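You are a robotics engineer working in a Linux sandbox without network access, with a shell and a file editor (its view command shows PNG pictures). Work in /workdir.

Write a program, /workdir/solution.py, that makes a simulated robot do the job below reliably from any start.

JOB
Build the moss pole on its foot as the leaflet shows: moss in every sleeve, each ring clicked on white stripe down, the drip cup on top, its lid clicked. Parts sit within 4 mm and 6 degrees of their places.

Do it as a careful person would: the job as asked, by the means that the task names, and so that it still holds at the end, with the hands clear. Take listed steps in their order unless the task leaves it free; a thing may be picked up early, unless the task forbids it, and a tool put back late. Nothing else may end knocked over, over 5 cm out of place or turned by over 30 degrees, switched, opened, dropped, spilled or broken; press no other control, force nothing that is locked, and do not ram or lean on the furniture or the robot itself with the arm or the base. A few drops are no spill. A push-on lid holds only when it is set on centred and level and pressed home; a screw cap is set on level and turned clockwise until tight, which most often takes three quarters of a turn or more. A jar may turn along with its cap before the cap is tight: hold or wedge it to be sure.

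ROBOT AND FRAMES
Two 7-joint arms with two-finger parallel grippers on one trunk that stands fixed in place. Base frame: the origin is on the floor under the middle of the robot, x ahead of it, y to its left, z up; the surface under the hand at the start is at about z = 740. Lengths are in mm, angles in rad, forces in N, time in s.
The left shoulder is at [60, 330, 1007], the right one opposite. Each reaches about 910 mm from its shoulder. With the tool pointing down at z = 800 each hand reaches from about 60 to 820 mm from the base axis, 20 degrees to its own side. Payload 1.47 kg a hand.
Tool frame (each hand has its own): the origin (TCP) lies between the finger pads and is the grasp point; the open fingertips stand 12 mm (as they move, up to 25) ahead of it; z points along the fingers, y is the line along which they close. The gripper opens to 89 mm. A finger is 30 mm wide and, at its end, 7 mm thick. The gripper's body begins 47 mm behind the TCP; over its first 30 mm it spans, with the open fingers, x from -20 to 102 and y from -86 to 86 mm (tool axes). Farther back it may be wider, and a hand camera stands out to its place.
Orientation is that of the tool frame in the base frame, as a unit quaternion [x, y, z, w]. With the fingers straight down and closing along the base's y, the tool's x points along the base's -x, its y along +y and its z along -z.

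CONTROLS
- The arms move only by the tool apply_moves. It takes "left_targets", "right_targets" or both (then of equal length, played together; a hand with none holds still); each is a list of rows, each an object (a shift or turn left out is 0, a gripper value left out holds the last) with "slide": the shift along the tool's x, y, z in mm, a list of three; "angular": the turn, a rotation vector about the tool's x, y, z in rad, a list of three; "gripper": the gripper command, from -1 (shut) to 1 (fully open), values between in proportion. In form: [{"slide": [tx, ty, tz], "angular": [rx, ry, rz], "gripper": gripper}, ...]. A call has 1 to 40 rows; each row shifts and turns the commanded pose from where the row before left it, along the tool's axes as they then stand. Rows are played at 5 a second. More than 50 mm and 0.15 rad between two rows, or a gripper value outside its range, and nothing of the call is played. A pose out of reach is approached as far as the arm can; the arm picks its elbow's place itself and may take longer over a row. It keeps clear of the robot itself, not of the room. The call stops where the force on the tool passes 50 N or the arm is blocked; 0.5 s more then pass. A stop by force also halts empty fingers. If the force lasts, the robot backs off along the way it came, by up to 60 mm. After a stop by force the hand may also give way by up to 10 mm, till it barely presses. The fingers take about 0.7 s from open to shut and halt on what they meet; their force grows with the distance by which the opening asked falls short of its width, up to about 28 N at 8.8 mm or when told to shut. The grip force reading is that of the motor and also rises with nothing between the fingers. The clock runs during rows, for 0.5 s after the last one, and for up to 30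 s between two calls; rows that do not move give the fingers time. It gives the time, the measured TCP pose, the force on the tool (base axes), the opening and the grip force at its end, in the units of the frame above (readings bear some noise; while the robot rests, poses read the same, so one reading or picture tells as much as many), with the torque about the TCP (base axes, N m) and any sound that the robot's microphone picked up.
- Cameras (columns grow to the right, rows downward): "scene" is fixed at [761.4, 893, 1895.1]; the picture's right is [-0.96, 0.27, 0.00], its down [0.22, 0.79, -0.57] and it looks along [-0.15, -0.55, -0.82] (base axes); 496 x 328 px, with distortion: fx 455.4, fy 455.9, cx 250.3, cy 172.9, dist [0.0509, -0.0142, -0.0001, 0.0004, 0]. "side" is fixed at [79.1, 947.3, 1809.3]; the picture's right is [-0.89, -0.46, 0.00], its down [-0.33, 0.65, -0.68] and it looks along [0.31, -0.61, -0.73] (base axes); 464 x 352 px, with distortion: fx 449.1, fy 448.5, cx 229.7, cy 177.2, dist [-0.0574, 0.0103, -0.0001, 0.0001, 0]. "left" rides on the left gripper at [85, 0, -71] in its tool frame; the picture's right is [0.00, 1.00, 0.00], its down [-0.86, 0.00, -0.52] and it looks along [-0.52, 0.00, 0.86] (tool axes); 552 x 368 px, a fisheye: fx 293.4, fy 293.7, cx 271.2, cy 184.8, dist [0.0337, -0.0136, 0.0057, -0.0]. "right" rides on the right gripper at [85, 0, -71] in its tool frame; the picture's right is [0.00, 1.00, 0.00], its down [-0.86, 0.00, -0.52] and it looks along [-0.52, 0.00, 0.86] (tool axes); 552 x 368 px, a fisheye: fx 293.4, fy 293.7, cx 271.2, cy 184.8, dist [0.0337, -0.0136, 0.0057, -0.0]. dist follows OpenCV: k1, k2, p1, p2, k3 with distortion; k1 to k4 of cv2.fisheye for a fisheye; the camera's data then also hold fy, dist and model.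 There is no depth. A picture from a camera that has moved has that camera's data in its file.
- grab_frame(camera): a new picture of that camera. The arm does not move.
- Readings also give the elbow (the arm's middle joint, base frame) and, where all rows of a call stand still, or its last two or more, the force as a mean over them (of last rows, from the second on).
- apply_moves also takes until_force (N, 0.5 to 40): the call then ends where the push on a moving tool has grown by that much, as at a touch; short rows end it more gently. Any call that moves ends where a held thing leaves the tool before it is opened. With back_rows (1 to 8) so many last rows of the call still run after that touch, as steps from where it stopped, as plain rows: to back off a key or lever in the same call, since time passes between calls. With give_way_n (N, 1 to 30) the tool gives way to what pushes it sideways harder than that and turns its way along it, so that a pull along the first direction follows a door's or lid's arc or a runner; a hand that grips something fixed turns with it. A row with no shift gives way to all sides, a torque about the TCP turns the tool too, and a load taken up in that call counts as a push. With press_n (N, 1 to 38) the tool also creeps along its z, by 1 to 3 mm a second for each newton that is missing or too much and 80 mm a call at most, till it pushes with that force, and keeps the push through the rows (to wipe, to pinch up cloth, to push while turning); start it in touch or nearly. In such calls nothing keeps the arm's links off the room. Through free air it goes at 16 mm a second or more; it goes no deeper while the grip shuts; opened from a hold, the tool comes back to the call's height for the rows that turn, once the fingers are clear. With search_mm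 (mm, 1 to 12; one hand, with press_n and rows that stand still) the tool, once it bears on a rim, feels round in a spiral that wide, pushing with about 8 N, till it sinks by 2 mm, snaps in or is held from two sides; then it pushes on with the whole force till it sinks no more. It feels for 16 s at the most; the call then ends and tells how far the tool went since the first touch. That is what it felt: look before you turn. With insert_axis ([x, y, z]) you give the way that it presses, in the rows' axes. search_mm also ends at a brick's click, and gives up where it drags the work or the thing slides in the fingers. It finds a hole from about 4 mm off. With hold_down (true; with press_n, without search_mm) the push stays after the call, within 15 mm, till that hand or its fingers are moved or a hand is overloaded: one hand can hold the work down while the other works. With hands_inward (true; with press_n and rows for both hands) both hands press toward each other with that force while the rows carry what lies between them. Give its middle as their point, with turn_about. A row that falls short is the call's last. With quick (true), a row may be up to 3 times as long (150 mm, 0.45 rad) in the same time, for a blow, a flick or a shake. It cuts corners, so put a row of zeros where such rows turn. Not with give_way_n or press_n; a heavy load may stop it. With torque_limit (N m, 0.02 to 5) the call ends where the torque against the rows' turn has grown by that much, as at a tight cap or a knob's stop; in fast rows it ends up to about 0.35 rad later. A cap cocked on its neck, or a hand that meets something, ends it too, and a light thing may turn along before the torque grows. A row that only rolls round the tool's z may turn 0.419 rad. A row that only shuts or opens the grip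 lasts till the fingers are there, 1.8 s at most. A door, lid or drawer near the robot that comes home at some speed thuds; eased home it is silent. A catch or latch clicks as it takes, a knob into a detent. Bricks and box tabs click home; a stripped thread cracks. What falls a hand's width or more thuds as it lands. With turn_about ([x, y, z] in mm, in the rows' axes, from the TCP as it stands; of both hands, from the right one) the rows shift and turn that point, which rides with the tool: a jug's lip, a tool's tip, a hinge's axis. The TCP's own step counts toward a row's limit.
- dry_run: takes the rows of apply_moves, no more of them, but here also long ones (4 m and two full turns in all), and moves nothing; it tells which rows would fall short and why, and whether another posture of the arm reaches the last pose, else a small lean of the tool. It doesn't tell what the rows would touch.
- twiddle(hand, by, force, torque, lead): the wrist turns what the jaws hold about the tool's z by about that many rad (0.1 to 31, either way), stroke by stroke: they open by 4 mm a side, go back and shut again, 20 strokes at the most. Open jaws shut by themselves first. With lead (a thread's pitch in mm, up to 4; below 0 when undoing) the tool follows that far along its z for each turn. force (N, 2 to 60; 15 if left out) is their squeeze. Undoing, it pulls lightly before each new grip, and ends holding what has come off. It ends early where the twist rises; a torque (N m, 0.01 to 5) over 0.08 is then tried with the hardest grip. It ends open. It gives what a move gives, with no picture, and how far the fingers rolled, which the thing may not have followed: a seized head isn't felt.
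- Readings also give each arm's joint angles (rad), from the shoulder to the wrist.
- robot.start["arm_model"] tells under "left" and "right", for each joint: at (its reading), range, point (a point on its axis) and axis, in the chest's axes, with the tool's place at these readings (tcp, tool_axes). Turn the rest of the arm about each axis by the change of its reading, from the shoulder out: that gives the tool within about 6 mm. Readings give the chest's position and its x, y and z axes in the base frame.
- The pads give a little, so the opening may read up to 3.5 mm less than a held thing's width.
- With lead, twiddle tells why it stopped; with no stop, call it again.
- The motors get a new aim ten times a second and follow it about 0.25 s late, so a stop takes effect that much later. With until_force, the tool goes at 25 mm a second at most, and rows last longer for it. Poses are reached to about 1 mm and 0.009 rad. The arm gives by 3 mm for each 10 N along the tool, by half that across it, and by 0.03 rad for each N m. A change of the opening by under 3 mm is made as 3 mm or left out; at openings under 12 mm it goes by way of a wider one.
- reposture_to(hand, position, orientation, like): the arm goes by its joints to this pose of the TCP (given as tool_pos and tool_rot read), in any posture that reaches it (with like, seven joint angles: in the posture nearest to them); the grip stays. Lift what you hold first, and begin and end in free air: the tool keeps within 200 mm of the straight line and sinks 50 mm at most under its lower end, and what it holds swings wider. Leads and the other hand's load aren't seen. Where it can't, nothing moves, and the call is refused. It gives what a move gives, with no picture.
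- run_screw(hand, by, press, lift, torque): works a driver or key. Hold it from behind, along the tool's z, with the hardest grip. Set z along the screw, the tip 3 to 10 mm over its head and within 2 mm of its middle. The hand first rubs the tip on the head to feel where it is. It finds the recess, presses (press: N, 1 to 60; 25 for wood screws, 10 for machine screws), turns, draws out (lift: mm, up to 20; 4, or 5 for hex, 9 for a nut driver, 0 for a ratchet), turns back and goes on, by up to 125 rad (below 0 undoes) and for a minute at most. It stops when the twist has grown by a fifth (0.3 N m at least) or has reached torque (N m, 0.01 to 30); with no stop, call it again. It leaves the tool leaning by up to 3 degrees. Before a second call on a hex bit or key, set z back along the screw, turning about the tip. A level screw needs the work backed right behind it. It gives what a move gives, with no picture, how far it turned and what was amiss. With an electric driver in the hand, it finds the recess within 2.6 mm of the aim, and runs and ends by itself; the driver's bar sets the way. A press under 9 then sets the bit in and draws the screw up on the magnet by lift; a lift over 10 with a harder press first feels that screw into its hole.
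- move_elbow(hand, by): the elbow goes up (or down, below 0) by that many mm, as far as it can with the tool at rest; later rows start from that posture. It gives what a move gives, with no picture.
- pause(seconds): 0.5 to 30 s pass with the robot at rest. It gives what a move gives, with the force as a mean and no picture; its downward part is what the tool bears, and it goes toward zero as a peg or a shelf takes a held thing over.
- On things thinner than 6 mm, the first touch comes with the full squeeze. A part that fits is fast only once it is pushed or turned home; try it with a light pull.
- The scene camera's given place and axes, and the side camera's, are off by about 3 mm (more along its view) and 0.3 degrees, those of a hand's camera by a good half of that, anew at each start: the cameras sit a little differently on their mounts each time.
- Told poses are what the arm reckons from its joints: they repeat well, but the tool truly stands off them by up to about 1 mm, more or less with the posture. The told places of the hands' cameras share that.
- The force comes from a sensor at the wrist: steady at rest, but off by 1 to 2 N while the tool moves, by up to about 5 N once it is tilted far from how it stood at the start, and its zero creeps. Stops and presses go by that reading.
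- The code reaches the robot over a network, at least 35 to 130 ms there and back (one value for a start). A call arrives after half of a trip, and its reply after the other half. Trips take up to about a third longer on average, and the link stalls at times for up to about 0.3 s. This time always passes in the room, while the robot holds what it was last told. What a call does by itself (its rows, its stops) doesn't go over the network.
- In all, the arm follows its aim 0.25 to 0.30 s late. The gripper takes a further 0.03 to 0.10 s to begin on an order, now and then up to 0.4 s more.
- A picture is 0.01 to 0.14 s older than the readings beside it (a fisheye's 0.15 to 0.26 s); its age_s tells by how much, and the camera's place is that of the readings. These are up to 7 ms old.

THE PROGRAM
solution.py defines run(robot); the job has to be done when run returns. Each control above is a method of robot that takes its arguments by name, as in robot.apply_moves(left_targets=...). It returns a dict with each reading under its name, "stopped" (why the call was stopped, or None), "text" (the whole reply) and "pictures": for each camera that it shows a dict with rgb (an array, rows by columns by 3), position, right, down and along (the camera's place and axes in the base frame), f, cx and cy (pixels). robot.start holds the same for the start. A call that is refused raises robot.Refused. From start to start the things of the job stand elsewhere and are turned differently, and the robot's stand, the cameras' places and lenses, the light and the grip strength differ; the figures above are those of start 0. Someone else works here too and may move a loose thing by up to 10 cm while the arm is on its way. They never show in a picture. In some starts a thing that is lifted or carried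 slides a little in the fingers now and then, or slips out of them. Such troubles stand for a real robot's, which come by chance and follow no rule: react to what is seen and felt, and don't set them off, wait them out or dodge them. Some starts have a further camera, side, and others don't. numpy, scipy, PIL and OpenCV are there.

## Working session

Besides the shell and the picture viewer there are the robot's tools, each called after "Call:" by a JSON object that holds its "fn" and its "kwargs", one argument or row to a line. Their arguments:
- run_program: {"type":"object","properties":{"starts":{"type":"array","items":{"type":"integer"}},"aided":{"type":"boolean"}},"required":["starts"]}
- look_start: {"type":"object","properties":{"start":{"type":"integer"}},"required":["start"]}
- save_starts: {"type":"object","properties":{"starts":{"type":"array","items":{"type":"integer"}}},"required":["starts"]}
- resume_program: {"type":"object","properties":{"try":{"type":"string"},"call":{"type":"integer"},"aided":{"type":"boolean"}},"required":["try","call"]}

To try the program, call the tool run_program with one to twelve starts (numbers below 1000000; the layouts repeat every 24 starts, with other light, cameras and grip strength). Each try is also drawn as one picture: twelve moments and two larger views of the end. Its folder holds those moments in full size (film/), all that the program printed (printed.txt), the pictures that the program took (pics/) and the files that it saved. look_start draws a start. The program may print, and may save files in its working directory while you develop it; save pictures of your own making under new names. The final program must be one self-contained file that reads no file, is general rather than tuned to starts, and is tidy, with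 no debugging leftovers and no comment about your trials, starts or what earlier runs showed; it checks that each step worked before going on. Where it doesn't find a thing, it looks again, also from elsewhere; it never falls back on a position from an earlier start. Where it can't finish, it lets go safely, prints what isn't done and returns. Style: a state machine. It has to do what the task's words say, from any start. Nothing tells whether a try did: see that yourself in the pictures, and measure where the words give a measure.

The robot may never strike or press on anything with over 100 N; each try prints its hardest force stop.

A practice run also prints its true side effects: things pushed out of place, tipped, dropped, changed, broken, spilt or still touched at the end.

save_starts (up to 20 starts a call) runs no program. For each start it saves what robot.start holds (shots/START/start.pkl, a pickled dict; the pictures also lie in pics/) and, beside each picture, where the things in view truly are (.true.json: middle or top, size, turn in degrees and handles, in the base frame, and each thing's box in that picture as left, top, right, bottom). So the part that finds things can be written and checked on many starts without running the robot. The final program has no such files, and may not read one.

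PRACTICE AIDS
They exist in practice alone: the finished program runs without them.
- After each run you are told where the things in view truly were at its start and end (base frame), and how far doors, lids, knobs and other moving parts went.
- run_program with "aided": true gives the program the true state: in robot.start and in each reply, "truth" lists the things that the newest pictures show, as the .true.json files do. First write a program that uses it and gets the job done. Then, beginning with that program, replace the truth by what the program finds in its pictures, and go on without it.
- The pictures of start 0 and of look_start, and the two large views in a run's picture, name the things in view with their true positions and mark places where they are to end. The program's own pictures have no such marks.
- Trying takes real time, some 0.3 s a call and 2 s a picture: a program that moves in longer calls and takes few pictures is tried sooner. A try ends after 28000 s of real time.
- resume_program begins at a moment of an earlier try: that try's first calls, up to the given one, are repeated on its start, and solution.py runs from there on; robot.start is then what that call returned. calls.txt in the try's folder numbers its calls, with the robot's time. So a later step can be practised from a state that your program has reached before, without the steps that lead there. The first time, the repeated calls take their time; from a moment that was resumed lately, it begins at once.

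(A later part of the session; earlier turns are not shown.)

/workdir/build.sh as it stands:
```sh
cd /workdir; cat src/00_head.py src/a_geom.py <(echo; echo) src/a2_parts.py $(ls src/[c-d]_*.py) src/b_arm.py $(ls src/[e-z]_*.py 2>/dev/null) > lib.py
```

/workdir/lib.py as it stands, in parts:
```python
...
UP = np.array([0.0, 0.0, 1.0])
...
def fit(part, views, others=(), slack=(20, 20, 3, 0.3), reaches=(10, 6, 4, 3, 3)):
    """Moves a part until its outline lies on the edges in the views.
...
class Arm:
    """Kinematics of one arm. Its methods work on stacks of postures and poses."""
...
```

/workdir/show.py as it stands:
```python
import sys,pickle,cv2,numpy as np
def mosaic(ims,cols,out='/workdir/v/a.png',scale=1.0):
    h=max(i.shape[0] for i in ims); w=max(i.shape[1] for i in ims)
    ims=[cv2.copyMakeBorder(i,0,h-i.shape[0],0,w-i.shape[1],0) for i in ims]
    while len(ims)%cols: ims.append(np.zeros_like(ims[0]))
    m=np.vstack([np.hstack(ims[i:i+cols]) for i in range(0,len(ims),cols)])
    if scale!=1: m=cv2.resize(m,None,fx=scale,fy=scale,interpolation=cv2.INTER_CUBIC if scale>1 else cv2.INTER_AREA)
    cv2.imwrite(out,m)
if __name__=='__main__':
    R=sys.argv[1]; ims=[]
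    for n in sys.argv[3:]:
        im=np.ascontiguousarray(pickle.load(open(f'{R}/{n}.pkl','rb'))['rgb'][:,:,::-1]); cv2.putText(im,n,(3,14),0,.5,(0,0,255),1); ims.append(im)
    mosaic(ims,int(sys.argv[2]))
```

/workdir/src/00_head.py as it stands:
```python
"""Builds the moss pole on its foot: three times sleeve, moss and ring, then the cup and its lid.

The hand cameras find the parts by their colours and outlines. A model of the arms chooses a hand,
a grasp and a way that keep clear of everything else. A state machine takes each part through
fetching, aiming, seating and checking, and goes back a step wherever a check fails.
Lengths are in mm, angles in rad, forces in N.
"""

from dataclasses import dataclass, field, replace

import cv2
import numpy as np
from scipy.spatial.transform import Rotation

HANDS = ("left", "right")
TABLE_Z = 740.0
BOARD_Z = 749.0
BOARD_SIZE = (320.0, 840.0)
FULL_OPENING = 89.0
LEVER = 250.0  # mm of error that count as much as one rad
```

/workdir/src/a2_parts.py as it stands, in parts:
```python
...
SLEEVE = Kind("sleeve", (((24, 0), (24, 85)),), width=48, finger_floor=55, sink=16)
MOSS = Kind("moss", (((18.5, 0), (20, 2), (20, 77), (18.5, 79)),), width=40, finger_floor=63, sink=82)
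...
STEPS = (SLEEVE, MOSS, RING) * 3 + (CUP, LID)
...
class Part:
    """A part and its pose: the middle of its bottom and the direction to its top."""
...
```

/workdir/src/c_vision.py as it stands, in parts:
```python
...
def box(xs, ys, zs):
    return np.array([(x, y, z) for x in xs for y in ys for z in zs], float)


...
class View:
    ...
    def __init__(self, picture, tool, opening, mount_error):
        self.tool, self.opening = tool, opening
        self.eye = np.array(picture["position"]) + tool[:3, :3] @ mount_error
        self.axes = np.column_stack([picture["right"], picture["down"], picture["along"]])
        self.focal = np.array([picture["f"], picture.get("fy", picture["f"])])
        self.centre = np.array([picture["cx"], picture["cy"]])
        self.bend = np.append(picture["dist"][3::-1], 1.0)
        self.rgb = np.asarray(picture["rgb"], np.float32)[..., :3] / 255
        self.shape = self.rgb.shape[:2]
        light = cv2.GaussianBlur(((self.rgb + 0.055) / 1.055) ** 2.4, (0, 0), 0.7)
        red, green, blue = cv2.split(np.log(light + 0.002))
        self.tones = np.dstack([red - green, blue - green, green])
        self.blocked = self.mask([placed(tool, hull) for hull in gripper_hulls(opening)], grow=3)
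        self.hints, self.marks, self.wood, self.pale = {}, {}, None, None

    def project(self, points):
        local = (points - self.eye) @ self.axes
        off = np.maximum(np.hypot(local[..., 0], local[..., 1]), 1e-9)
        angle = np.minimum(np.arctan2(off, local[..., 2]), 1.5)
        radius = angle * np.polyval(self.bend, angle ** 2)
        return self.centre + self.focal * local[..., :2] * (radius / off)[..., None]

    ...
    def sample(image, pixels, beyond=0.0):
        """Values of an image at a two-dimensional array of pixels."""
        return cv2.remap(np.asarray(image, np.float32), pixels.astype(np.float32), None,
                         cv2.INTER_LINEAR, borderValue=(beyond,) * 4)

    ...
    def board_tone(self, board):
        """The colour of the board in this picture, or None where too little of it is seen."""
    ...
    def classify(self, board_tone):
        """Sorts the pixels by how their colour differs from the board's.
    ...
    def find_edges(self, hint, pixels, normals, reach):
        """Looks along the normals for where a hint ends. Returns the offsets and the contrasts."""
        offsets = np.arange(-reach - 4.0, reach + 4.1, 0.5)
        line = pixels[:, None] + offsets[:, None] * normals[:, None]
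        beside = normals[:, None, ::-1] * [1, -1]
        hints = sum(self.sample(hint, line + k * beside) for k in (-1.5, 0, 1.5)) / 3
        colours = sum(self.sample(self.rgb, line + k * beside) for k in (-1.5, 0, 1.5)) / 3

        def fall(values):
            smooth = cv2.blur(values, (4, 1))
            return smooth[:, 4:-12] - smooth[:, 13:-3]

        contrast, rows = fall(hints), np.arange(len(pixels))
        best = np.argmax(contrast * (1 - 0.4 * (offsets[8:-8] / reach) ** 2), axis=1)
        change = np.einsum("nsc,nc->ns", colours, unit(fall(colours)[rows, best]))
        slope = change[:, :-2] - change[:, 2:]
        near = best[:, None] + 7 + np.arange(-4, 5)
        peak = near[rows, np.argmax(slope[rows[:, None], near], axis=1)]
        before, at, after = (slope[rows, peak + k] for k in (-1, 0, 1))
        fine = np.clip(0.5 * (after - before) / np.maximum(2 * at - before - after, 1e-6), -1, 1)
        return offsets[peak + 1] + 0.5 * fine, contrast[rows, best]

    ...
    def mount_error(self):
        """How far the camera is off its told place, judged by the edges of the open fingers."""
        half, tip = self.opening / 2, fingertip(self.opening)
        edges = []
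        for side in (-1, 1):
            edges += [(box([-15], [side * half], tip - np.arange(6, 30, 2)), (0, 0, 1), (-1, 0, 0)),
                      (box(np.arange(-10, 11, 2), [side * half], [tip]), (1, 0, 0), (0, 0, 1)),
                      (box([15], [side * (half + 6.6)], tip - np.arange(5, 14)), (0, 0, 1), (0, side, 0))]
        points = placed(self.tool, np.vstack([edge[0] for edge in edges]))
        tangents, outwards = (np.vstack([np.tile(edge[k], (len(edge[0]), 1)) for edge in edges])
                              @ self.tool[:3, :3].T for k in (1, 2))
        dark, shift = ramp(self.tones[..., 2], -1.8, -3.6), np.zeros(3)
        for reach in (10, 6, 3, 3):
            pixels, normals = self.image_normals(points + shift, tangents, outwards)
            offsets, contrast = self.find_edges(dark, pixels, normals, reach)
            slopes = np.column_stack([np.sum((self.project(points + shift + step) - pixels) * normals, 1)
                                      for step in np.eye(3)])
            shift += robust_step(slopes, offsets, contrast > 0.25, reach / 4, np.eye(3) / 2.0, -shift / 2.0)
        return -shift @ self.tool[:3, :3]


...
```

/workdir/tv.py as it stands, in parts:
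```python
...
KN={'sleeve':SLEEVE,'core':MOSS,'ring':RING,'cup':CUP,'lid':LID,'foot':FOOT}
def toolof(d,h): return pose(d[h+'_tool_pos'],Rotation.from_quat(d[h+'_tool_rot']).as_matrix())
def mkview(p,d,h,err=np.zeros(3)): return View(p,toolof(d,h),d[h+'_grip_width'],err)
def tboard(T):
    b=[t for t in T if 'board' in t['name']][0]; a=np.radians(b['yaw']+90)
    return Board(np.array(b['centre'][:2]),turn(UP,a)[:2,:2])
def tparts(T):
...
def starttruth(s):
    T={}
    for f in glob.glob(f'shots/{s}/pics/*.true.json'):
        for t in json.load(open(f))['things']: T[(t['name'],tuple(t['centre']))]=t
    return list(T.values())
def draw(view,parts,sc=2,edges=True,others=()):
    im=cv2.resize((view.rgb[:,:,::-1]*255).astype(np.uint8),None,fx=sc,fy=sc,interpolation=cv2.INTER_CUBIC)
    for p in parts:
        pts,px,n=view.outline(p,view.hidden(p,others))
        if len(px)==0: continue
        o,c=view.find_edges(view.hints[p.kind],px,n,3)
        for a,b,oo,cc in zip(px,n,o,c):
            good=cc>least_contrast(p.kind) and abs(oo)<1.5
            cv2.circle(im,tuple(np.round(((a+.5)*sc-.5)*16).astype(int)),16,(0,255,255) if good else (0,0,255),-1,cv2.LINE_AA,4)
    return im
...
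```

View /workdir/v/a.png

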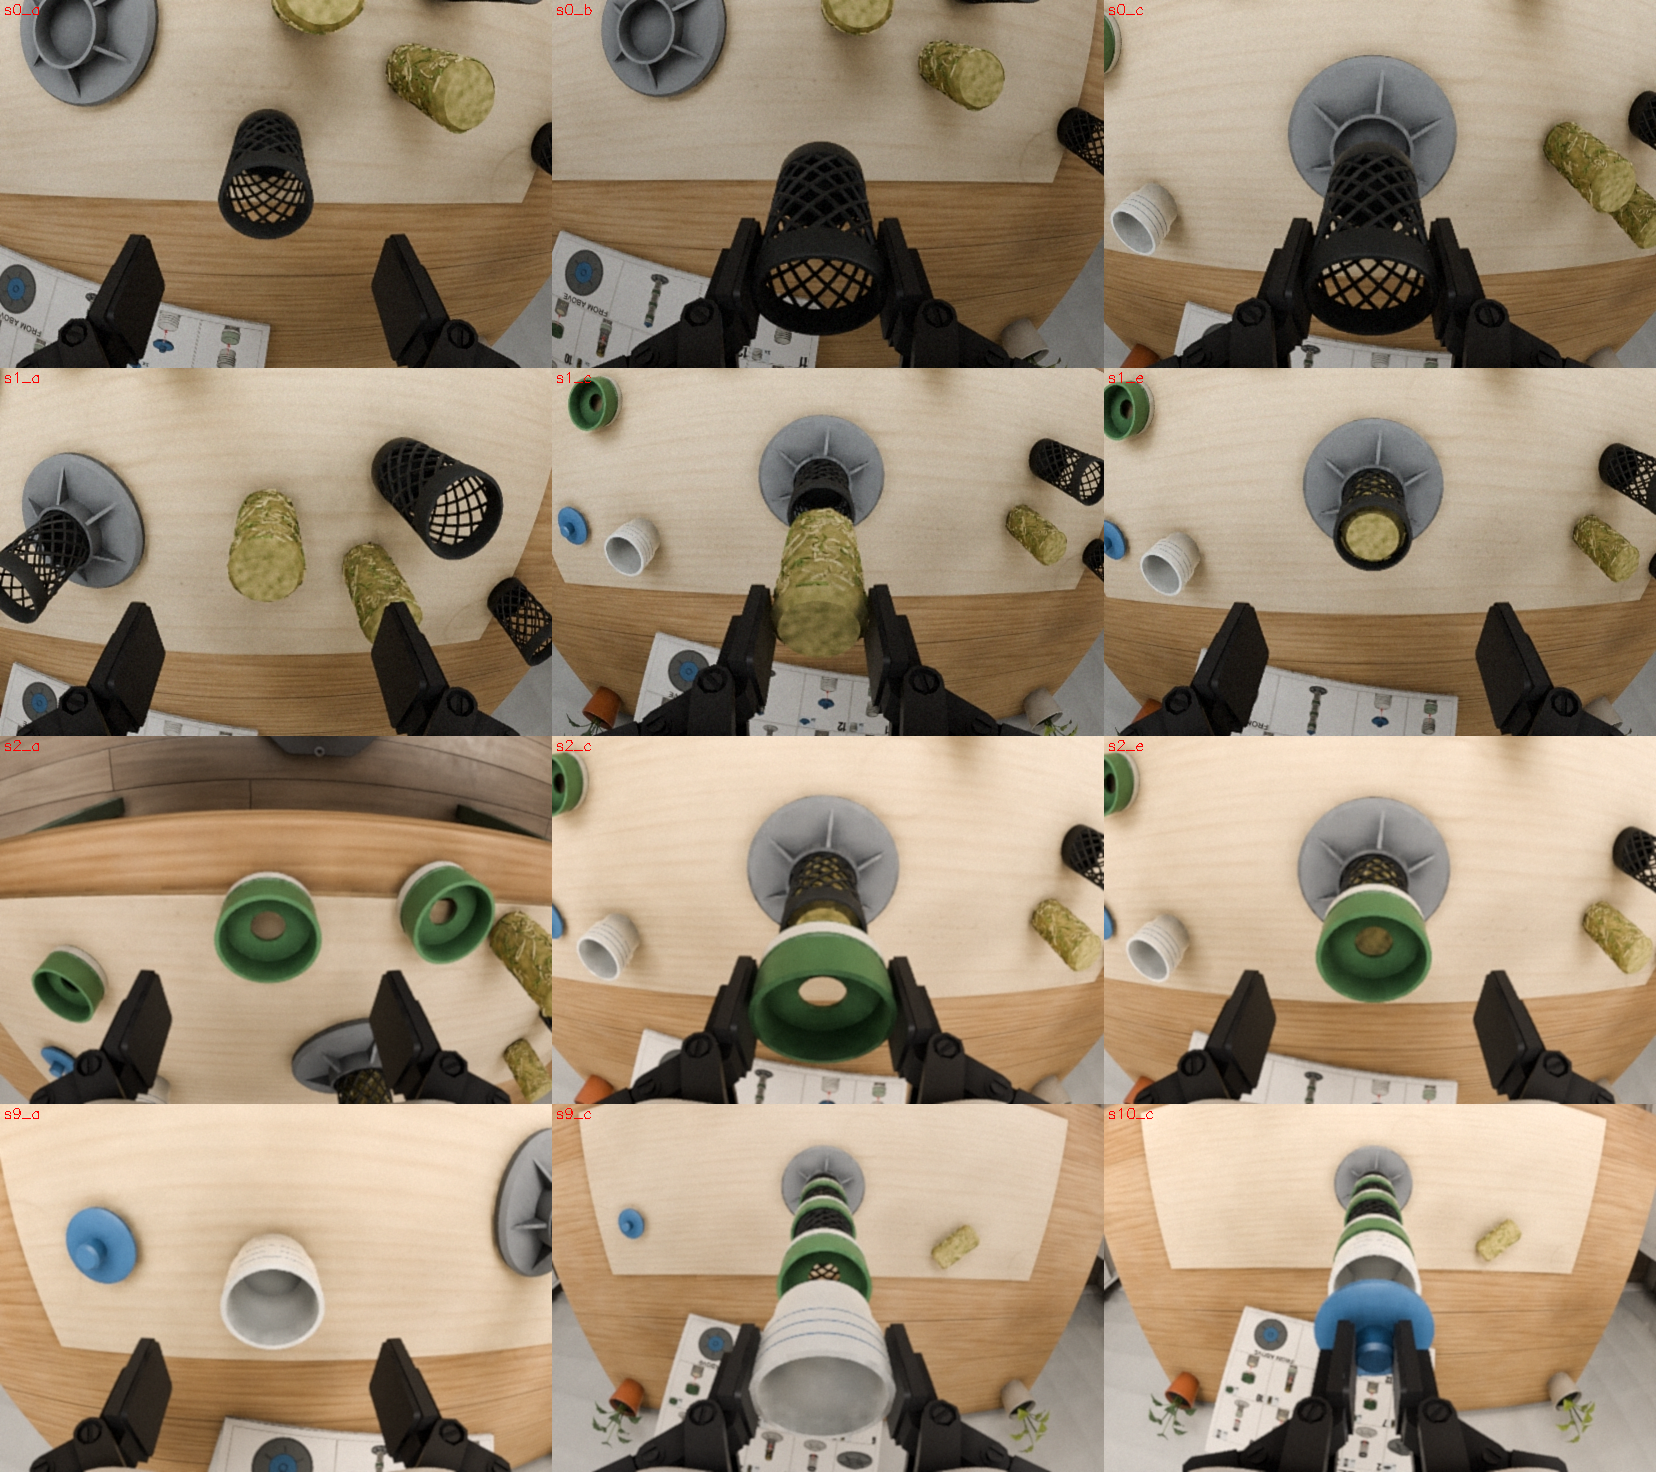

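```bash
cd /workdir && cat > t_bias.py <<'EOF'
from tv import *
import sys,collections
def run(g):
    res=collections.defaultdict(list); me=[]
    for s in range(0,24):
        d=pickle.load(open(f'shots/{s}/start.pkl','rb')); T=starttruth(s); b=tboard(T); P=tparts(T)
        for h in HANDS:
            v=mkview(d['pictures'][h],d,h); t=v.board_tone(b)
            if t is None: continue
            v.classify(t); v.rgb=v.rgb**g
            me.append(v.mount_error())
            for p in P:
                if p.tilt: continue
                px=v.project(p.middle)
                if not(40<px[0]<510 and 30<px[1]<250): continue
                q,ql=fit(p,[v],[o for o in P if o is not p],slack=(20,20,40,0.002))
                if ql>0.7: res[p.kind.name].append(100*(np.linalg.norm(q.middle-v.eye)/np.linalg.norm(p.middle-v.eye)-1))
    print(g,{k:(round(np.median(x),1),round(np.std(x),1),len(x)) for k,x in res.items()},np.mean(me,0).round(2),np.std(me,0).round(2))
for g in (1,1.6,2.2,3): run(g)
EOF
bash build.sh; time python t_bias.py
```

```text
1 {'foot': (np.float64(1.1), np.float64(1.2), 46), 'sleeve': (np.float64(2.6), np.float64(0.8), 81), 'moss': (np.float64(2.6), np.float64(1.3), 72), 'cup': (np.float64(-0.2), np.float64(0.5), 25), 'ring': (np.float64(3.4), np.float64(1.8), 45), 'lid': (np.float64(1.4), np.float64(0.8), 23)} [-1.1   0.34  0.61] [1.28 0.93 1.53]
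1.6 {'foot': (np.float64(0.9), np.float64(1.0), 46), 'sleeve': (np.float64(1.6), np.float64(0.6), 81), 'moss': (np.float64(2.3), np.float64(1.4), 72), 'cup': (np.float64(-0.0), np.float64(0.5), 25), 'ring': (np.float64(2.1), np.float64(1.5), 45), 'lid': (np.float64(0.5), np.float64(0.8), 23)} [-1.05  0.32  0.42] [1.11 0.91 1.55]
2.2 {'foot': (np.float64(0.7), np.float64(1.0), 46), 'sleeve': (np.float64(1.0), np.float64(0.6), 81), 'moss': (np.float64(2.0), np.float64(1.4), 72), 'cup': (np.float64(0.1), np.float64(0.5), 25), 'ring': (np.float64(1.0), np.float64(1.4), 45), 'lid': (np.float64(-0.3), np.float64(1.0), 23)} [-0.95  0.32  0.3 ] [0.96 0.91 1.55]
3 {'foot': (np.float64(0.5), np.float64(0.9), 46), 'sleeve': (np.float64(0.3), np.float64(0.6), 81), 'moss': (np.float64(1.5), np.float64(1.5), 72), 'cup': (np.float64(0.3), np.float64(0.5), 25), 'ring': (np.float64(0.2), np.float64(1.0), 45), 'lid': (np.float64(-1.1), np.float64(1.5), 23)} [-0.93  0.32  0.17] [0.88 0.91 1.56]
real	0m12.343s
user	0m12.224s
sys	0m0.276s
```

```bash
cd /workdir && ls runs/005_start1/pics | wc -l; ls runs/005_start1/pics | head -8; wc -l runs/005_start1/calls.txt; sed -n 1,24p runs/005_start1/calls.txt | cut -c1-170; grep -E "^(=====|touch|press|foot|\{)" runs/005_start1/printed.txt | cut -c1-330 | sed -n 1,22p; grep -E "^(=====|touch|press|foot|\{)" runs/005_start1/printed.txt | cut -c1-330 | tail -14
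```

```text
118
000_left.json
000_left.png
000_right.json
000_right.png
000_scene.json
000_scene.png
000_side.json
000_side.png
298 runs/005_start1/calls.txt
1 1.6 s apply_moves
2 3.2 s apply_moves
3 5.5 s apply_moves
4 8.1 s apply_moves
5 9.2 s pause
6 9.4 s grab_frame
7 10.8 s apply_moves
8 12.5 s apply_moves
9 14.3 s apply_moves
10 15.7 s apply_moves
11 16.8 s pause
12 16.9 s grab_frame
13 17.8 s apply_moves
14 19.2 s apply_moves
15 20.7 s apply_moves
16 21.6 s apply_moves
17 22.7 s pause
18 22.8 s grab_frame
19 24.1 s apply_moves
20 29.9 s apply_moves
21 47.2 s apply_moves
22 47.3 s grab_frame
23 49.4 s apply_moves
24 50.7 s apply_moves
===== 0 sleeve
foot [488. -59.] held {'name': 'black mesh sleeve', 'centre': [489.0, -58.0, 848.0], 'size': [48.0, 48.0, 85.0], 'yaw': 130.0, 'tilt': 0, 'foot_top_z': [806.0, 891.0]}
touch [487.4, -59.4, 839.0] bottom 761.1150647142578 top was 777 [0.2, -1.3, 0.8] [-0.15, -0.03, 0.01] stopped in row 26 (left hand): the force on the tool changed by as much as was asked; the commanded pose now lies on the row's line, as far along as the tool got []
press 8 [488.8, -60.1, 838.6] bottom 760.7150647142578 [-6.9, 6.0, 12.3] [0.21, 0.22, 0.1] None ["left joints allow a turn about the tool's z of: [0.698, -6.109]", 'the left tool went since the first touch: [1.3, -1.0, -0.4]']
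{'name': 'black mesh sleeve', 'centre': [488.0, -58.0, 803.0], 'size': [48.0, 48.0, 85.0], 'yaw': 129.0, 'tilt': 0, 'foot_top_z': [761.0, 846.0]}
===== 1 core
foot [488. -59.] held {'name': 'pressed moss core', 'centre': [487.0, -58.0, 915.0], 'size': [40.0, 40.0, 79.0], 'yaw': 19.0, 'tilt': 1, 'foot_top_z': [875.0, 954.0]}
touch [488.0, -58.7, 871.1] bottom 782.2440931517059 top was 846.0 [0.1, -0.1, -0.2] [-0.04, -0.02, 0.0] None []
{'name': 'pressed moss core', 'centre': [488.0, -58.0, 803.0], 'size': [40.0, 40.0, 79.0], 'yaw': 18.0, 'tilt': 0, 'foot_top_z': [764.0, 843.0]}
===== 2 ring
foot [488. -59.] held {'name': 'green joining ring', 'centre': [487.0, -59.0, 891.0], 'size': [56.0, 56.0, 29.0], 'yaw': -41.0, 'tilt': 0, 'foot_top_z': [876.0, 906.0]}
touch [488.3, -58.4, 863.8] bottom 837.2131777561314 top was 846.0 [0.2, 0.1, 1.0] [0.0, 0.03, -0.01] stopped in row 17 (right hand): the force on the tool changed by as much as was asked; the commanded pose now lies on the row's line, as far along as the tool got []
press 8 [489.5, -58.1, 863.5] bottom 836.9131777561314 [-1.3, -0.8, 7.7] [-0.09, 0.09, -0.01] None ["right joints allow a turn about the tool's z of: [6.283, -0.349]", 'the right tool went since the first touch: [0.3, 0.1, -0.1]']
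press 14 [490.1, -57.8, 863.1] bottom 836.5131777561314 [-2.2, -1.5, 14.6] [-0.13, 0.16, -0.01] None ["right joints allow a turn about the tool's z of: [6.283, -0.349]"]
press 20 [490.5, -57.9, 861.5] bottom 834.9131777561314 [-3.1, -2.6, 18.9] [-0.13, 0.08, -0.02] None ["right joints allow a turn about the tool's z of: [6.283, -0.175]", 'heard: snap']
press 26 [491.4, -58.2, 853.5] bottom 826.9131777561314 [-2.8, -3.4, 21.8] [-0.23, 0.09, -0.05] None ["right joints allow a turn about the tool's z of: [6.283, -0.175]"]
{'name': 'green joining ring', 'centre': [488.0, -58.0, 851.0], 'size': [56.0, 56.0, 29.0], 'yaw': -40.0, 'tilt': 0, 'foot_top_z': [836.0, 865.0]}
===== 3 sleeve
foot [488. -58.] held {'name': 'black mesh sleeve', 'centre': [488.0, -58.0, 938.0], 'size': [48.0, 48.0, 85.0], 'yaw': -14.0, 'tilt': 1, 'foot_top_z': [895.0, 981.0]}
touch [488.3, -58.3, 927.5] bottom 849.6150647142578 top was 865.0 [0.1, 0.0, 0.9] [-0.06, 0.06, 0.0] stopped in row 25 (left hand): the force on the tool changed by as much as was asked; the commanded pose now lies on the row's line, as far along as the tool got []
press 8 [488.5, -58.6, 926.9] bottom 849.0150647142577 [-0.6, -0.3, 8.3] [-0.1, 0.15, -0.03] None ["left joints allow a turn about the tool's z of: [0.698, -5.934]", 'the left tool went since the first touch: [-0.2, 0.4, -0.4]']
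{'name': 'black mesh sleeve', 'centre': [489.0, -58.0, 892.0], 'size': [48.0, 48.0, 85.0], 'yaw': -13.0, 'tilt': 0, 'foot_top_z': [849.0, 934.0]}
{'name': 'green joining ring', 'centre': [489.0, -57.0, 1027.0], 'size': [56.0, 56.0, 29.0], 'yaw': -168.0, 'tilt': 0, 'foot_top_z': [1012.0, 1041.0]}
===== 9 cup
foot [488. -58.] held {'name': 'white drip cup', 'centre': [488.0, -58.0, 1096.0], 'size': [54.0, 54.0, 50.0], 'yaw': -147.0, 'tilt': 0, 'foot_top_z': [1071.0, 1121.0]}
touch [488.6, -57.3, 1068.7] bottom 1024.7567452442618 top was 1041.0 [0.3, -0.2, 0.4] [0.0, 0.04, 0.0] stopped in row 26 (right hand): the force on the tool changed by as much as was asked; the commanded pose now lies on the row's line, as far along as the tool got []
press 8 [489.2, -58.0, 1068.2] bottom 1024.2567452442618 [-0.2, 0.0, 7.9] [-0.03, 0.05, 0.01] None ["right joints allow a turn about the tool's z of: [5.585, -0.524]", 'the right tool went since the first touch: [1.1, -0.4, -0.2]']
{'name': 'white drip cup', 'centre': [489.0, -57.0, 1050.0], 'size': [54.0, 54.0, 50.0], 'yaw': -148.0, 'tilt': 0, 'foot_top_z': [1025.0, 1075.0]}
===== 10 lid
foot [488. -58.] held {'name': 'blue drip lid', 'centre': [487.0, -57.0, 1119.0], 'size': [56.0, 56.0, 27.0], 'yaw': -134.0, 'tilt': 1, 'foot_top_z': [1105.0, 1133.0]}
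touch [488.2, -58.7, 1115.5] bottom 1074.5400111363647 top was 1075.0 [0.2, -0.1, 0.8] [-0.02, 0.05, 0.0] stopped in row 8 (right hand): the force on the tool changed by as much as was asked; the commanded pose now lies on the row's line, as far along as the tool got []
press 8 [488.5, -57.3, 1110.4] bottom 1069.4400111363648 [0.4, -0.1, 2.7] [0.09, 0.0, 0.0] stopped in row 8 (right hand): it sank and bears again, or is held from two sides; the commanded pose is now the measured one ["right joints allow a turn about the tool's z of: [6.283, -0.349]", 'the right tool went since the first touch: 
press 14 [490.2, -57.1, 1108.2] bottom 1067.240011136365 [0.0, 0.1, 13.9] [0.07, 0.06, 0.0] None ["right joints allow a turn about the tool's z of: [6.283, -0.349]", 'heard: snap']
press 20 [491.1, -57.6, 1108.0] bottom 1067.0400111363647 [0.0, -0.1, 20.7] [-0.01, 0.09, 0.0] None ["right joints allow a turn about the tool's z of: [6.283, -0.349]"]
press 26 [490.7, -57.4, 1105.4] bottom 1064.4400111363648 [0.1, -0.3, 25.4] [-0.03, 0.06, 0.01] None ["right joints allow a turn about the tool's z of: [6.283, -0.349]"]
{'name': 'blue drip lid', 'centre': [489.0, -57.0, 1082.0], 'size': [56.0, 56.0, 27.0], 'yaw': -133.0, 'tilt': 0, 'foot_top_z': [1068.0, 1095.0]}
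```

```bash
cd /workdir && python - <<'EOF'
from tv import *
d=pickle.load(open('shots/1/start.pkl','rb'))
for h in HANDS:
    m=d['arm_model'][h]
    print(h); 
    for k,v in m.items(): print(' ',k,v)
a=Arm(d,'left'); print(a.points.round(1)); print(a.axes.round(3)); print(a.tool.round(2))
p=pickle.load(open('runs/005_start1/s10_e.pkl','rb'))
for t in p['truth']: print({k:v for k,v in t.items() if k!='box'})
print(p['read']['text'])
EOF
```

```text
left
  at [0.82955, -0.18832, -0.33301, 2.02371, -0.06388, 1.29713, -2.6248]
  range [[-3.05433, 3.05433], [-2.02458, 2.05949], [-3.05433, 3.05433], [-0.05236, 3.15905], [-3.05433, 3.05433], [-1.65806, 3.10669], [-3.05433, 3.05433]]
  point [[60.0, 330.0, 0.0], [60.0, 330.0, 0.0], [23.0, 370.5, 287.8], [68.5, 346.1, 297.1], [375.4, 176.3, 278.8], [375.4, 176.3, 278.8], [441.4, 138.7, 181.8]]
  axis [[0.0, 0.0, -1.0], [0.7377, 0.6752, 0.0], [0.1264, -0.1381, -0.9823], [0.4804, 0.8749, -0.0612], [-0.8357, 0.4778, 0.2707], [0.4964, 0.8681, 0.0003], [0.0002, -0.0004, 1.0]]
  slides [False, False, False, False, False, False, False]
  tcp [441.3, 138.7, 32.0]
  tool_axes [[-1.0, 0.0026, 0.0002], [0.0026, 1.0, 0.0004], [-0.0002, 0.0004, -1.0]]
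right
  at [1.91201, -0.61348, -1.45665, 1.85197, -0.61942, 1.40639, -2.54364]
  range [[-3.05433, 3.05433], [-2.02458, 2.05949], [-3.05433, 3.05433], [-0.05236, 3.15905], [-3.05433, 3.05433], [-1.65806, 3.10669], [-3.05433, 3.05433]]
  point [[60.0, -330.0, 0.0], [60.0, -330.0, 0.0], [116.5, -489.0, 239.6], [164.0, -466.9, 243.0], [477.3, -308.4, 249.2], [477.3, -308.4, 249.2], [540.2, -265.8, 152.2]]
  axis [[0.0, 0.0, 1.0], [-0.9423, -0.3347, 0.0], [0.1927, -0.5426, 0.8176], [-0.3791, 0.7273, 0.572], [0.8161, 0.5542, -0.1639], [-0.5619, 0.8272, -0.0008], [0.0002, -0.0008, -1.0]]
  slides [False, False, False, False, False, False, False]
  tcp [540.2, -265.9, 2.4]
  tool_axes [[-1.0, 0.0012, -0.0002], [0.0012, 1.0, -0.0008], [0.0002, -0.0008, -1.0]]
[[  59.7  329.9 1006.9]
 [  59.7  329.9 1006.9]
 [  22.7  370.4 1294.7]
 [  68.2  346.  1304. ]
 [ 375.1  176.4 1285.7]
 [ 375.1  176.4 1285.7]
 [ 441.1  138.8 1188.7]]
[[ 0.     0.    -1.   ]
 [ 0.737  0.675  0.   ]
 [ 0.126 -0.138 -0.982]
 [ 0.48   0.875 -0.061]
 [-0.836  0.477  0.271]
 [ 0.496  0.868  0.   ]
 [ 0.    -0.     1.   ]]
[[-1.0000e+00  0.0000e+00 -0.0000e+00  4.4104e+02]
 [ 0.0000e+00  1.0000e+00  0.0000e+00  1.3878e+02]
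 [ 0.0000e+00  0.0000e+00 -1.0000e+00  1.0389e+03]
 [ 0.0000e+00  0.0000e+00  0.0000e+00  1.0000e+00]]
{'name': 'cast pole foot', 'centre': [488.0, -58.0, 763.0], 'size': [124.0, 124.0, 28.0], 'yaw': 143.0, 'tilt': 0, 'foot_top_z': [749.0, 777.0]}
{'name': 'black mesh sleeve', 'centre': [489.0, -57.0, 980.0], 'size': [48.0, 48.0, 85.0], 'yaw': 148.0, 'tilt': 0, 'foot_top_z': [937.0, 1022.0]}
{'name': 'pressed moss core', 'centre': [572.0, 158.0, 769.0], 'size': [40.0, 40.0, 79.0], 'yaw': -137.0, 'tilt': 90, 'foot_top_z': [741.0, 797.0]}
{'name': 'black mesh sleeve', 'centre': [488.0, -58.0, 803.0], 'size': [48.0, 48.0, 85.0], 'yaw': 149.0, 'tilt': 0, 'foot_top_z': [761.0, 846.0]}
{'name': 'pressed moss core', 'centre': [489.0, -58.0, 803.0], 'size': [40.0, 40.0, 79.0], 'yaw': 36.0, 'tilt': 0, 'foot_top_z': [764.0, 843.0]}
{'name': 'black mesh sleeve', 'centre': [489.0, -58.0, 891.0], 'size': [48.0, 48.0, 85.0], 'yaw': -9.0, 'tilt': 0, 'foot_top_z': [849.0, 934.0]}
{'name': 'pressed moss core', 'centre': [488.0, -57.0, 891.0], 'size': [40.0, 40.0, 79.0], 'yaw': 36.0, 'tilt': 0, 'foot_top_z': [852.0, 931.0]}
{'name': 'white drip cup', 'centre': [489.0, -57.0, 1050.0], 'size': [54.0, 54.0, 50.0], 'yaw': -148.0, 'tilt': 0, 'foot_top_z': [1025.0, 1075.0]}
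{'name': 'green joining ring', 'centre': [488.0, -58.0, 851.0], 'size': [56.0, 56.0, 29.0], 'yaw': -36.0, 'tilt': 0, 'foot_top_z': [836.0, 865.0]}
{'name': 'green joining ring', 'centre': [489.0, -58.0, 939.0], 'size': [56.0, 56.0, 29.0], 'yaw': 168.0, 'tilt': 0, 'foot_top_z': [924.0, 953.0]}
{'name': 'green joining ring', 'centre': [489.0, -57.0, 1027.0], 'size': [56.0, 56.0, 29.0], 'yaw': -167.0, 'tilt': 0, 'foot_top_z': [1012.0, 1041.0]}
{'name': 'blue drip lid', 'centre': [489.0, -57.0, 1082.0], 'size': [56.0, 56.0, 27.0], 'yaw': -133.0, 'tilt': 0, 'foot_top_z': [1068.0, 1095.0]}
{'name': 'moss pole kit board', 'centre': [480.0, -61.0, 744.0], 'size': [840.0, 320.0, 9.0], 'yaw': -91.0, 'tilt': 0, 'foot_top_z': [740.0, 749.0]}
clock: 524.3
left_tool_pos: [400.7, 300.7, 1149.7]
left_tool_rot: [0.0, 1.0, 0.001, 0.002]
left_ft_force: [0.0, 0.3, 0.3]
left_mean force: [-0.01, 0.31, 0.23]
left_torque: [-0.06, -0.02, -0.02]
left_grip_width: 88.8
left_grip_force: 0.1
left_joint angles: [1.834, -1.08, -0.759, 1.834, -0.778, 2.089, -2.182]
left_elbow: [157.0, 552.9, 1178.0]
right_tool_pos: [489.7, -57.2, 1150.6]
right_tool_rot: [-0.001, 1.0, -0.005, -0.006]
right_ft_force: [0.4, 0.0, 0.0]
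right_mean force: [0.36, -0.03, -0.05]
right_torque: [0.01, 0.06, -0.01]
right_grip_width: 88.8
right_grip_force: 0.1
right_joint angles: [1.473, 0.365, -1.21, 1.274, 0.339, 1.738, -2.805]
right_elbow: [121.1, -214.1, 1274.0]
chest position: [-0.2, -0.1, 1006.9]
chest axes: [[1.0, 0.0, 0.0], [0.0, 1.0, 0.0], [0.0, 0.0, 1.0]]
```

```bash
cd /workdir && python - <<'EOF'
import re
s=open('src/c_vision.py').read()
s=s.replace('''        self.rgb = np.asarray(picture["rgb"], np.float32)[..., :3] / 255
        self.shape = self.rgb.shape[:2]
        light = cv2.GaussianBlur(((self.rgb + 0.055) / 1.055) ** 2.4, (0, 0), 0.7)
        red, green, blue = cv2.split(np.log(light + 0.002))
''','''        self.light = ((np.asarray(picture["rgb"], np.float32)[..., :3] / 255 + 0.055) / 1.055) ** 2.4
        self.shape = self.light.shape[:2]
        red, green, blue = cv2.split(np.log(cv2.GaussianBlur(self.light, (0, 0), 0.7) + 0.002))
''').replace('self.sample(self.rgb,','self.sample(self.light,')
open('src/c_vision.py','w').write(s)
s=open('tv.py').read()
s=s.replace('view.rgb','rgbof(view)').replace('def toolof','def rgbof(v): return np.clip(v.light**(1/2.4)*1.055-0.055,0,1)\ndef toolof',1)
open('tv.py','w').write(s)
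EOF
bash build.sh; cat > t_bias.py <<'EOF'
from tv import *
import sys,collections
me=[];res=[];res2=[]
for s in range(0,24):
    d=pickle.load(open(f'shots/{s}/start.pkl','rb')); T=starttruth(s); b=tboard(T); P=tparts(T)
    for h in HANDS:
        v=mkview(d['pictures'][h],d,h); t=v.board_tone(b)
        if t is None: continue
        v.classify(t); m=v.mount_error(); me.append(m)
        r=[]
        for p in P:
            if p.tilt: continue
            px=v.project(p.middle)
            if not(40<px[0]<510 and 30<px[1]<250): continue
            q,ql=fit(p,[v],[o for o in P if o is not p],slack=(20,20,40,0.002))
            if ql>0.7: r.append(v.project(q.middle)-px)
        if len(r)>2: res.append([*np.mean(r,0),*m])
me=np.array(me);res=np.array(res)
print(me.mean(0).round(2),np.median(me,0).round(2),me.std(0).round(2)); print(res.mean(0).round(2),res.std(0).round(2),len(res)); print(np.corrcoef(res.T).round(2))
print(me.round(1).tolist())
EOF
python t_bias.py
```

```text
[-0.95  0.32  0.29] [-1.04  0.37  0.22] [0.96 0.91 1.55]
[-0.75 -0.39 -0.94  0.33  0.26] [0.84 1.2  0.96 0.92 1.56] 47
[[ 1.    0.08  0.08 -0.59 -0.08]
 [ 0.08  1.    0.54  0.07  0.15]
 [ 0.08  0.54  1.    0.07 -0.35]
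 [-0.59  0.07  0.07  1.   -0.03]
 [-0.08  0.15 -0.35 -0.03  1.  ]]
[[0.1, 1.0, -0.8], [-1.9, -1.0, 2.8], [-1.1, 1.8, 3.4], [1.0, 0.5, -1.8], [-1.3, -1.2, 0.1], [-1.9, 0.3, -1.3], [0.7, -0.3, 1.1], [1.4, -0.3, -1.4], [0.5, 1.2, 1.7], [-2.4, 1.0, -0.1], [-1.9, -0.3, -1.0], [-0.1, -1.1, -1.2], [-1.4, 1.6, -2.1], [-0.9, -0.7, -1.0], [-1.6, 1.5, 3.1], [-1.0, 0.1, 1.8], [-1.7, 0.6, 0.0], [-1.3, 1.0, 1.5], [-1.1, -0.3, -2.0], [-1.0, -1.8, 1.1], [-0.4, 1.6, 0.8], [-1.0, 1.0, 1.7], [-0.7, 1.4, -1.7], [-0.8, 0.6, 3.0], [-2.6, 0.1, -0.0], [-1.4, 0.0, 1.7], [-1.2, 1.1, 1.1], [-1.0, -0.1, 1.5], [-0.3, 1.2, -0.8], [-1.2, 1.5, -1.4], [-0.2, 0.0, -0.5], [-1.2, 0.9, -0.6], [-0.2, 0.1, 0.3], [-1.8, 0.4, -0.0], [-2.4, -0.0, 3.3], [0.7, -0.6, -0.8], [-3.3, -0.8, 2.1], [-0.5, 0.1, -1.1], [-1.1, 0.4, 1.4], [-1.0, -0.5, -1.1], [-1.0, 1.4, 0.5], [-1.2, -1.3, 0.6], [-2.1, -0.8, 1.4], [0.6, 1.0, -1.1], [-1.6, 1.2, 0.7], [-0.5, -0.7, 0.5], [-1.0, 0.8, 1.5], [-0.1, 1.4, -2.8]]
```

```bash
cd /workdir && python - <<'EOF'
s=open('src/c_vision.py').read()
s=s.replace('self.centre = np.array([picture["cx"], picture["cy"]])','self.centre = np.array([picture["cx"], picture["cy"]]) - 0.5')
s=s.replace('(box([-15], [side * half], tip - np.arange(6, 30, 2))','(box([-14], [side * half], tip - np.arange(6, 30, 2))')
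open('src/c_vision.py','w').write(s)
EOF
bash build.sh; python t_bias.py | head -2
cat > t_close.py <<'EOF'
from tv import *
import sys
R='runs/005_start1'; d0=pickle.load(open('shots/1/start.pkl','rb')); b=tboard(starttruth(1))
ME={h:mkview(d0['pictures'][h],d0,h).mount_error() for h in HANDS}; print(ME)
ims=[]
for i,k in enumerate(STEPS):
    h='left' if k in(SLEEVE,MOSS) else 'right'
    for ph in 'abce':
        p=pickle.load(open(f'{R}/s{i}_{ph}.pkl','rb')); v=mkview(p,p['read'],h,ME[h]); v.classify(v.board_tone(b))
        P=[]
        for t in p['truth']:
            kk=KN.get(t['name'].split()[-1])
            if kk and t['tilt']<5: P.append(Part(kk,np.array(t['centre'])-UP*kk.height/2))
        tcp=v.tool[:3,3]; C=[q for q in P if q.kind is k]
        if not C or i==7: continue
        q=min(C,key=lambda q:np.linalg.norm(q.top-tcp))
        r,ql=fit(q,[v],[o for o in P if o is not q],slack=(10,10,10,0.1))
        r2,ql2=fit(q,[v],[o for o in P if o is not q],slack=(10,10,.7,0.02))
        print(i,k.name,ph,'free',(r.middle-q.middle).round(1),np.degrees(r.axis[:2]).round(1),round(ql,2),' tight',(r2.base-q.base).round(1),round(ql2,2), 'in tool',((r2.base-tcp)@v.tool[:3,:3]).round(1) if ph in 'bc' else '', v.mount_error().round(1) if ph in'ae' else '')
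        if ph=='c': ims.append(draw(v,[r],sc=1))
mosaic(ims,4)
EOF
python t_close.py
```

```text
[-0.54  0.12  0.46] [-0.65  0.19  0.38] [0.86 0.93 1.51]
[-0.26  0.11 -0.57  0.13  0.43] [0.84 1.2  0.84 0.94 1.51] 47
{'left': array([-1.35326687,  0.87601694,  2.33210409]), 'right': array([ 1.12135467,  0.28891167, -1.63472602])}
0 sleeve a free [ 1.8 -1.8 -0.4] [-0.4 -0. ] 1.0  tight [ 2.  -1.7 -0.2] 1.0 in tool  [-0.9  0.7  1.3]
0 sleeve b free [ 2.1 -1.8 -1. ] [ 0.2 -0.8] 1.0  tight [ 1.8 -1.3 -0.5] 1.0 in tool [-1.9 -0.6 78.3] 
0 sleeve c free [ 1.8 -1.7 -0.3] [ 0.1 -0.6] 0.81  tight [ 1.7 -1.4 -0.2] 0.8 in tool [-2.  -0.4 78.6] 
0 sleeve e free [ 1.9 -1.8 -0.4] [-2.6  0.1] 0.75  tight [ 1.  -2.  -0.2] 0.69 in tool  [-0.8  0.6  1.8]
1 moss a free [ 0.2 -1.2 -0.1] [-2.7  0.2] 0.94  tight [-0.8 -1.1 -0.1] 0.8 in tool  [-0.8  1.   1. ]
1 moss b free [ 0.3 -1.2 -0.5] [-3.  -0.5] 0.86  tight [-0.6 -0.8 -0.2] 0.66 in tool [ 1.  -0.3 90.3] 
1 moss c free [-0.4 -1.6 -0.1] [-4.4  0.2] 0.81  tight [-0.7 -1.3 -0.3] 0.67 in tool [ 1.7 -0.3 89.7] 
1 moss e free [0. 0. 0.] [0. 0.] 0.0  tight [0. 0. 0.] 0.0 in tool  [-0.5  1.1  1.4]
2 ring a free [ 1.5 -0.2 -0.3] [-0.6  0.1] 1.0  tight [ 1.4 -0.2 -0.1] 1.0 in tool  [ 0.1 -0.1 -0.1]
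2 ring b free [ 2.   0.1 -0.4] [ 0.2 -0. ] 1.0  tight [ 1.8  0.2 -0.3] 1.0 in tool [-0.5  0.  26.7] 
2 ring c free [ 2.2 -0.3 -0.3] [0.5 0. ] 0.95  tight [ 2.  -0.3 -0.2] 0.95 in tool [-1.  -0.1 26.7] 
2 ring e free [ 2.4 -0.5 -1.3] [-0.2  0.1] 1.0  tight [ 2.  -0.5 -0.7] 1.0 in tool  [ 0.1 -0.1 -0.2]
3 sleeve a free [ 2.  -1.3 -0.2] [-0.4 -0.1] 1.0  tight [ 2.2 -1.2 -0.1] 1.0 in tool  [1.6 0.5 1.3]
3 sleeve b free [ 2.7 -1.1 -0.2] [ 0.4 -0.9] 1.0  tight [ 2.5 -0.6 -0.1] 1.0 in tool [-2.  -0.3 78.8] 
3 sleeve c free [ 2.1 -1.6 -1.1] [ 0.7 -0.9] 0.97  tight [ 1.5 -1.  -0.5] 0.97 in tool [-1.7 -0.6 78.4] 
3 sleeve e free [ 2.1 -1.8 -1.4] [-2.1  0.3] 0.71  tight [-0.  -0.6 -0.3] 0.65 in tool  [-0.6  0.8  1.1]
4 moss a free [ 0.7 -1.2 -0.1] [-2.9  0.6] 0.78  tight [-0.5 -0.9 -0. ] 0.72 in tool  [-0.8  0.5  1.5]
4 moss b free [-0.6 -1.1  0.8] [-4.2  1.5] 0.93  tight [-0.7 -1.6 -0.1] 0.71 in tool [ 0.7 -1.5 89.9] 
4 moss c free [-0.2 -1.9 -0.5] [-2.4  1.1] 0.77  tight [-0.6 -2.2 -0.3] 0.72 in tool [ 0.8 -1.9 89.1] 
4 moss e free [ 4.3 -1.7 -6.9] [-4.4 -0.9] 0.36  tight [-0.6 -1.  -0.1] 0.23 in tool  [-0.7  0.5  0.9]
5 ring a free [ 2.4  0.1 -0.6] [-0.7  0.2] 0.99  tight [ 2.1  0.1 -0.2] 0.99 in tool  [ 0.2  0.1 -0.2]
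5 ring b free [ 2.4 -0.2 -0.3] [-0.7 -0.1] 0.95  tight [ 2.2 -0.2 -0. ] 0.95 in tool [-1.   0.3 27.6] 
5 ring c free [ 1.9 -0.8 -0.2] [-0.7  0.1] 1.0  tight [ 1.8 -0.8  0. ] 1.0 in tool [-1.2 -0.2 27.8] 
5 ring e free [ 2.  -0.5 -1. ] [-0.4  0.2] 1.0  tight [ 1.7 -0.5 -0.5] 1.0 in tool  [0.4 0.1 0. ]
6 sleeve a free [ 2.5 -0.6  1. ] [-0.7 -0. ] 1.0  tight [ 3.1 -0.6  0.3] 1.0 in tool  [-0.6  0.6  0.8]
6 sleeve b free [ 3.1 -1.1  0.3] [-0.1 -0.2] 1.0  tight [ 3.2 -1.   0.2] 1.0 in tool [-3.7 -0.3 78.1] 
6 sleeve c free [ 2.4 -1.6  0.4] [ 0.3 -0.5] 0.92  tight [ 2.3 -1.4  0.3] 0.95 in tool [-3.7 -0.6 78. ] 
6 sleeve e free [ 2.4 -1.3  0.1] [-2.6  0.3] 0.71  tight [ 1.5 -1.2  0.1] 0.67 in tool  [-0.4  0.5  1.3]
8 ring a free [ 1.8 -1.  -0.6] [-1.  0.] 0.99  tight [ 1.6 -1.  -0.2] 0.97 in tool  [ 0.4  0.4 -0.3]
8 ring b free [ 2.4 -0.9 -0.5] [-0.3  0.1] 1.0  tight [ 2.1 -1.  -0.2] 1.0 in tool [-1.7 -0.3 26.4] 
8 ring c free [ 2.1 -0.9 -0.3] [-0.  0.] 1.0  tight [ 2.  -0.9 -0.1] 1.0 in tool [-1.8 -0.2 26.2] 
8 ring e free [ 2.4 -0.9 -1.2] [-0.8 -0.2] 0.99  tight [ 2.  -0.9 -0.6] 1.0 in tool  [ 0.5  0.2 -0.3]
9 cup a free [ 2.4 -0.5 -0.9] [-0.7  0.1] 0.99  tight [ 2.2 -0.5 -0.4] 0.97 in tool  [ 0.7  0.1 -0.3]
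9 cup b free [ 2.3 -0.2 -0.8] [ 0.1 -0.3] 0.86  tight [ 1.9 -0.1 -0. ] 0.84 in tool [-2.   0.  43.1] 
9 cup c free [ 0.7 -0.7  2.5] [-0.3  0.1] 0.92  tight [ 2.  -0.8  0.1] 0.85 in tool [-1.9  0.  43.4] 
9 cup e free [ 2.2 -0.4 -0.8] [-0.6  0.2] 0.79  tight [ 1.9 -0.5 -0.4] 0.79 in tool  [ 0.4  0.1 -0.1]
10 lid a free [ 2.3 -0.5 -0.7] [0.5 0.4] 0.89  tight [ 2.1 -0.7 -0.3] 0.89 in tool  [ 0.4  0.3 -0.3]
10 lid b free [ 2.4 -0.2 -1.3] [-0.1  0.6] 1.0  tight [ 1.8 -0.2 -0.4] 1.0 in tool [-1.1 -0.3 40.7] 
10 lid c free [ 2.1 -0.4 -0.9] [0.1 0.4] 0.96  tight [ 1.7 -0.5 -0.4] 0.96 in tool [-1.1 -0.3 41.1] 
10 lid e free [ 3.1 -0.8 -1.1] [0.3 0. ] 0.94  tight [ 2.6 -0.8 -0.3] 0.95 in tool  [ 0.4 -0.  -0.1]
```

```bash
cd /workdir && cat > t_moss.py <<'EOF'
from tv import *
R='runs/005_start1'; d0=pickle.load(open('shots/1/start.pkl','rb')); b=tboard(starttruth(1))
ims=[]
for n in ('s1_a','s4_a','s1_b','s4_b'):
    p=pickle.load(open(f'{R}/{n}.pkl','rb')); v=mkview(p,p['read'],'left',np.array([-.7,.7,1.2])); v.classify(v.board_tone(b))
    P=[Part(MOSS,np.array(t['centre'])-UP*39.5+[2.1,-1.4,-.3]) for t in p['truth'] if 'core' in t['name']]
    q=min(P,key=lambda q:np.linalg.norm(q.top-v.tool[:3,3]))
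    im=draw(v,[q],sc=4); c=(v.project(q.middle)*4).astype(int)+[0,30]
    ims.append(im[c[1]-340:c[1]+380,c[0]-210:c[0]+210])
mosaic(ims,4)
EOF
python t_moss.py
```

```text
(no output)
```

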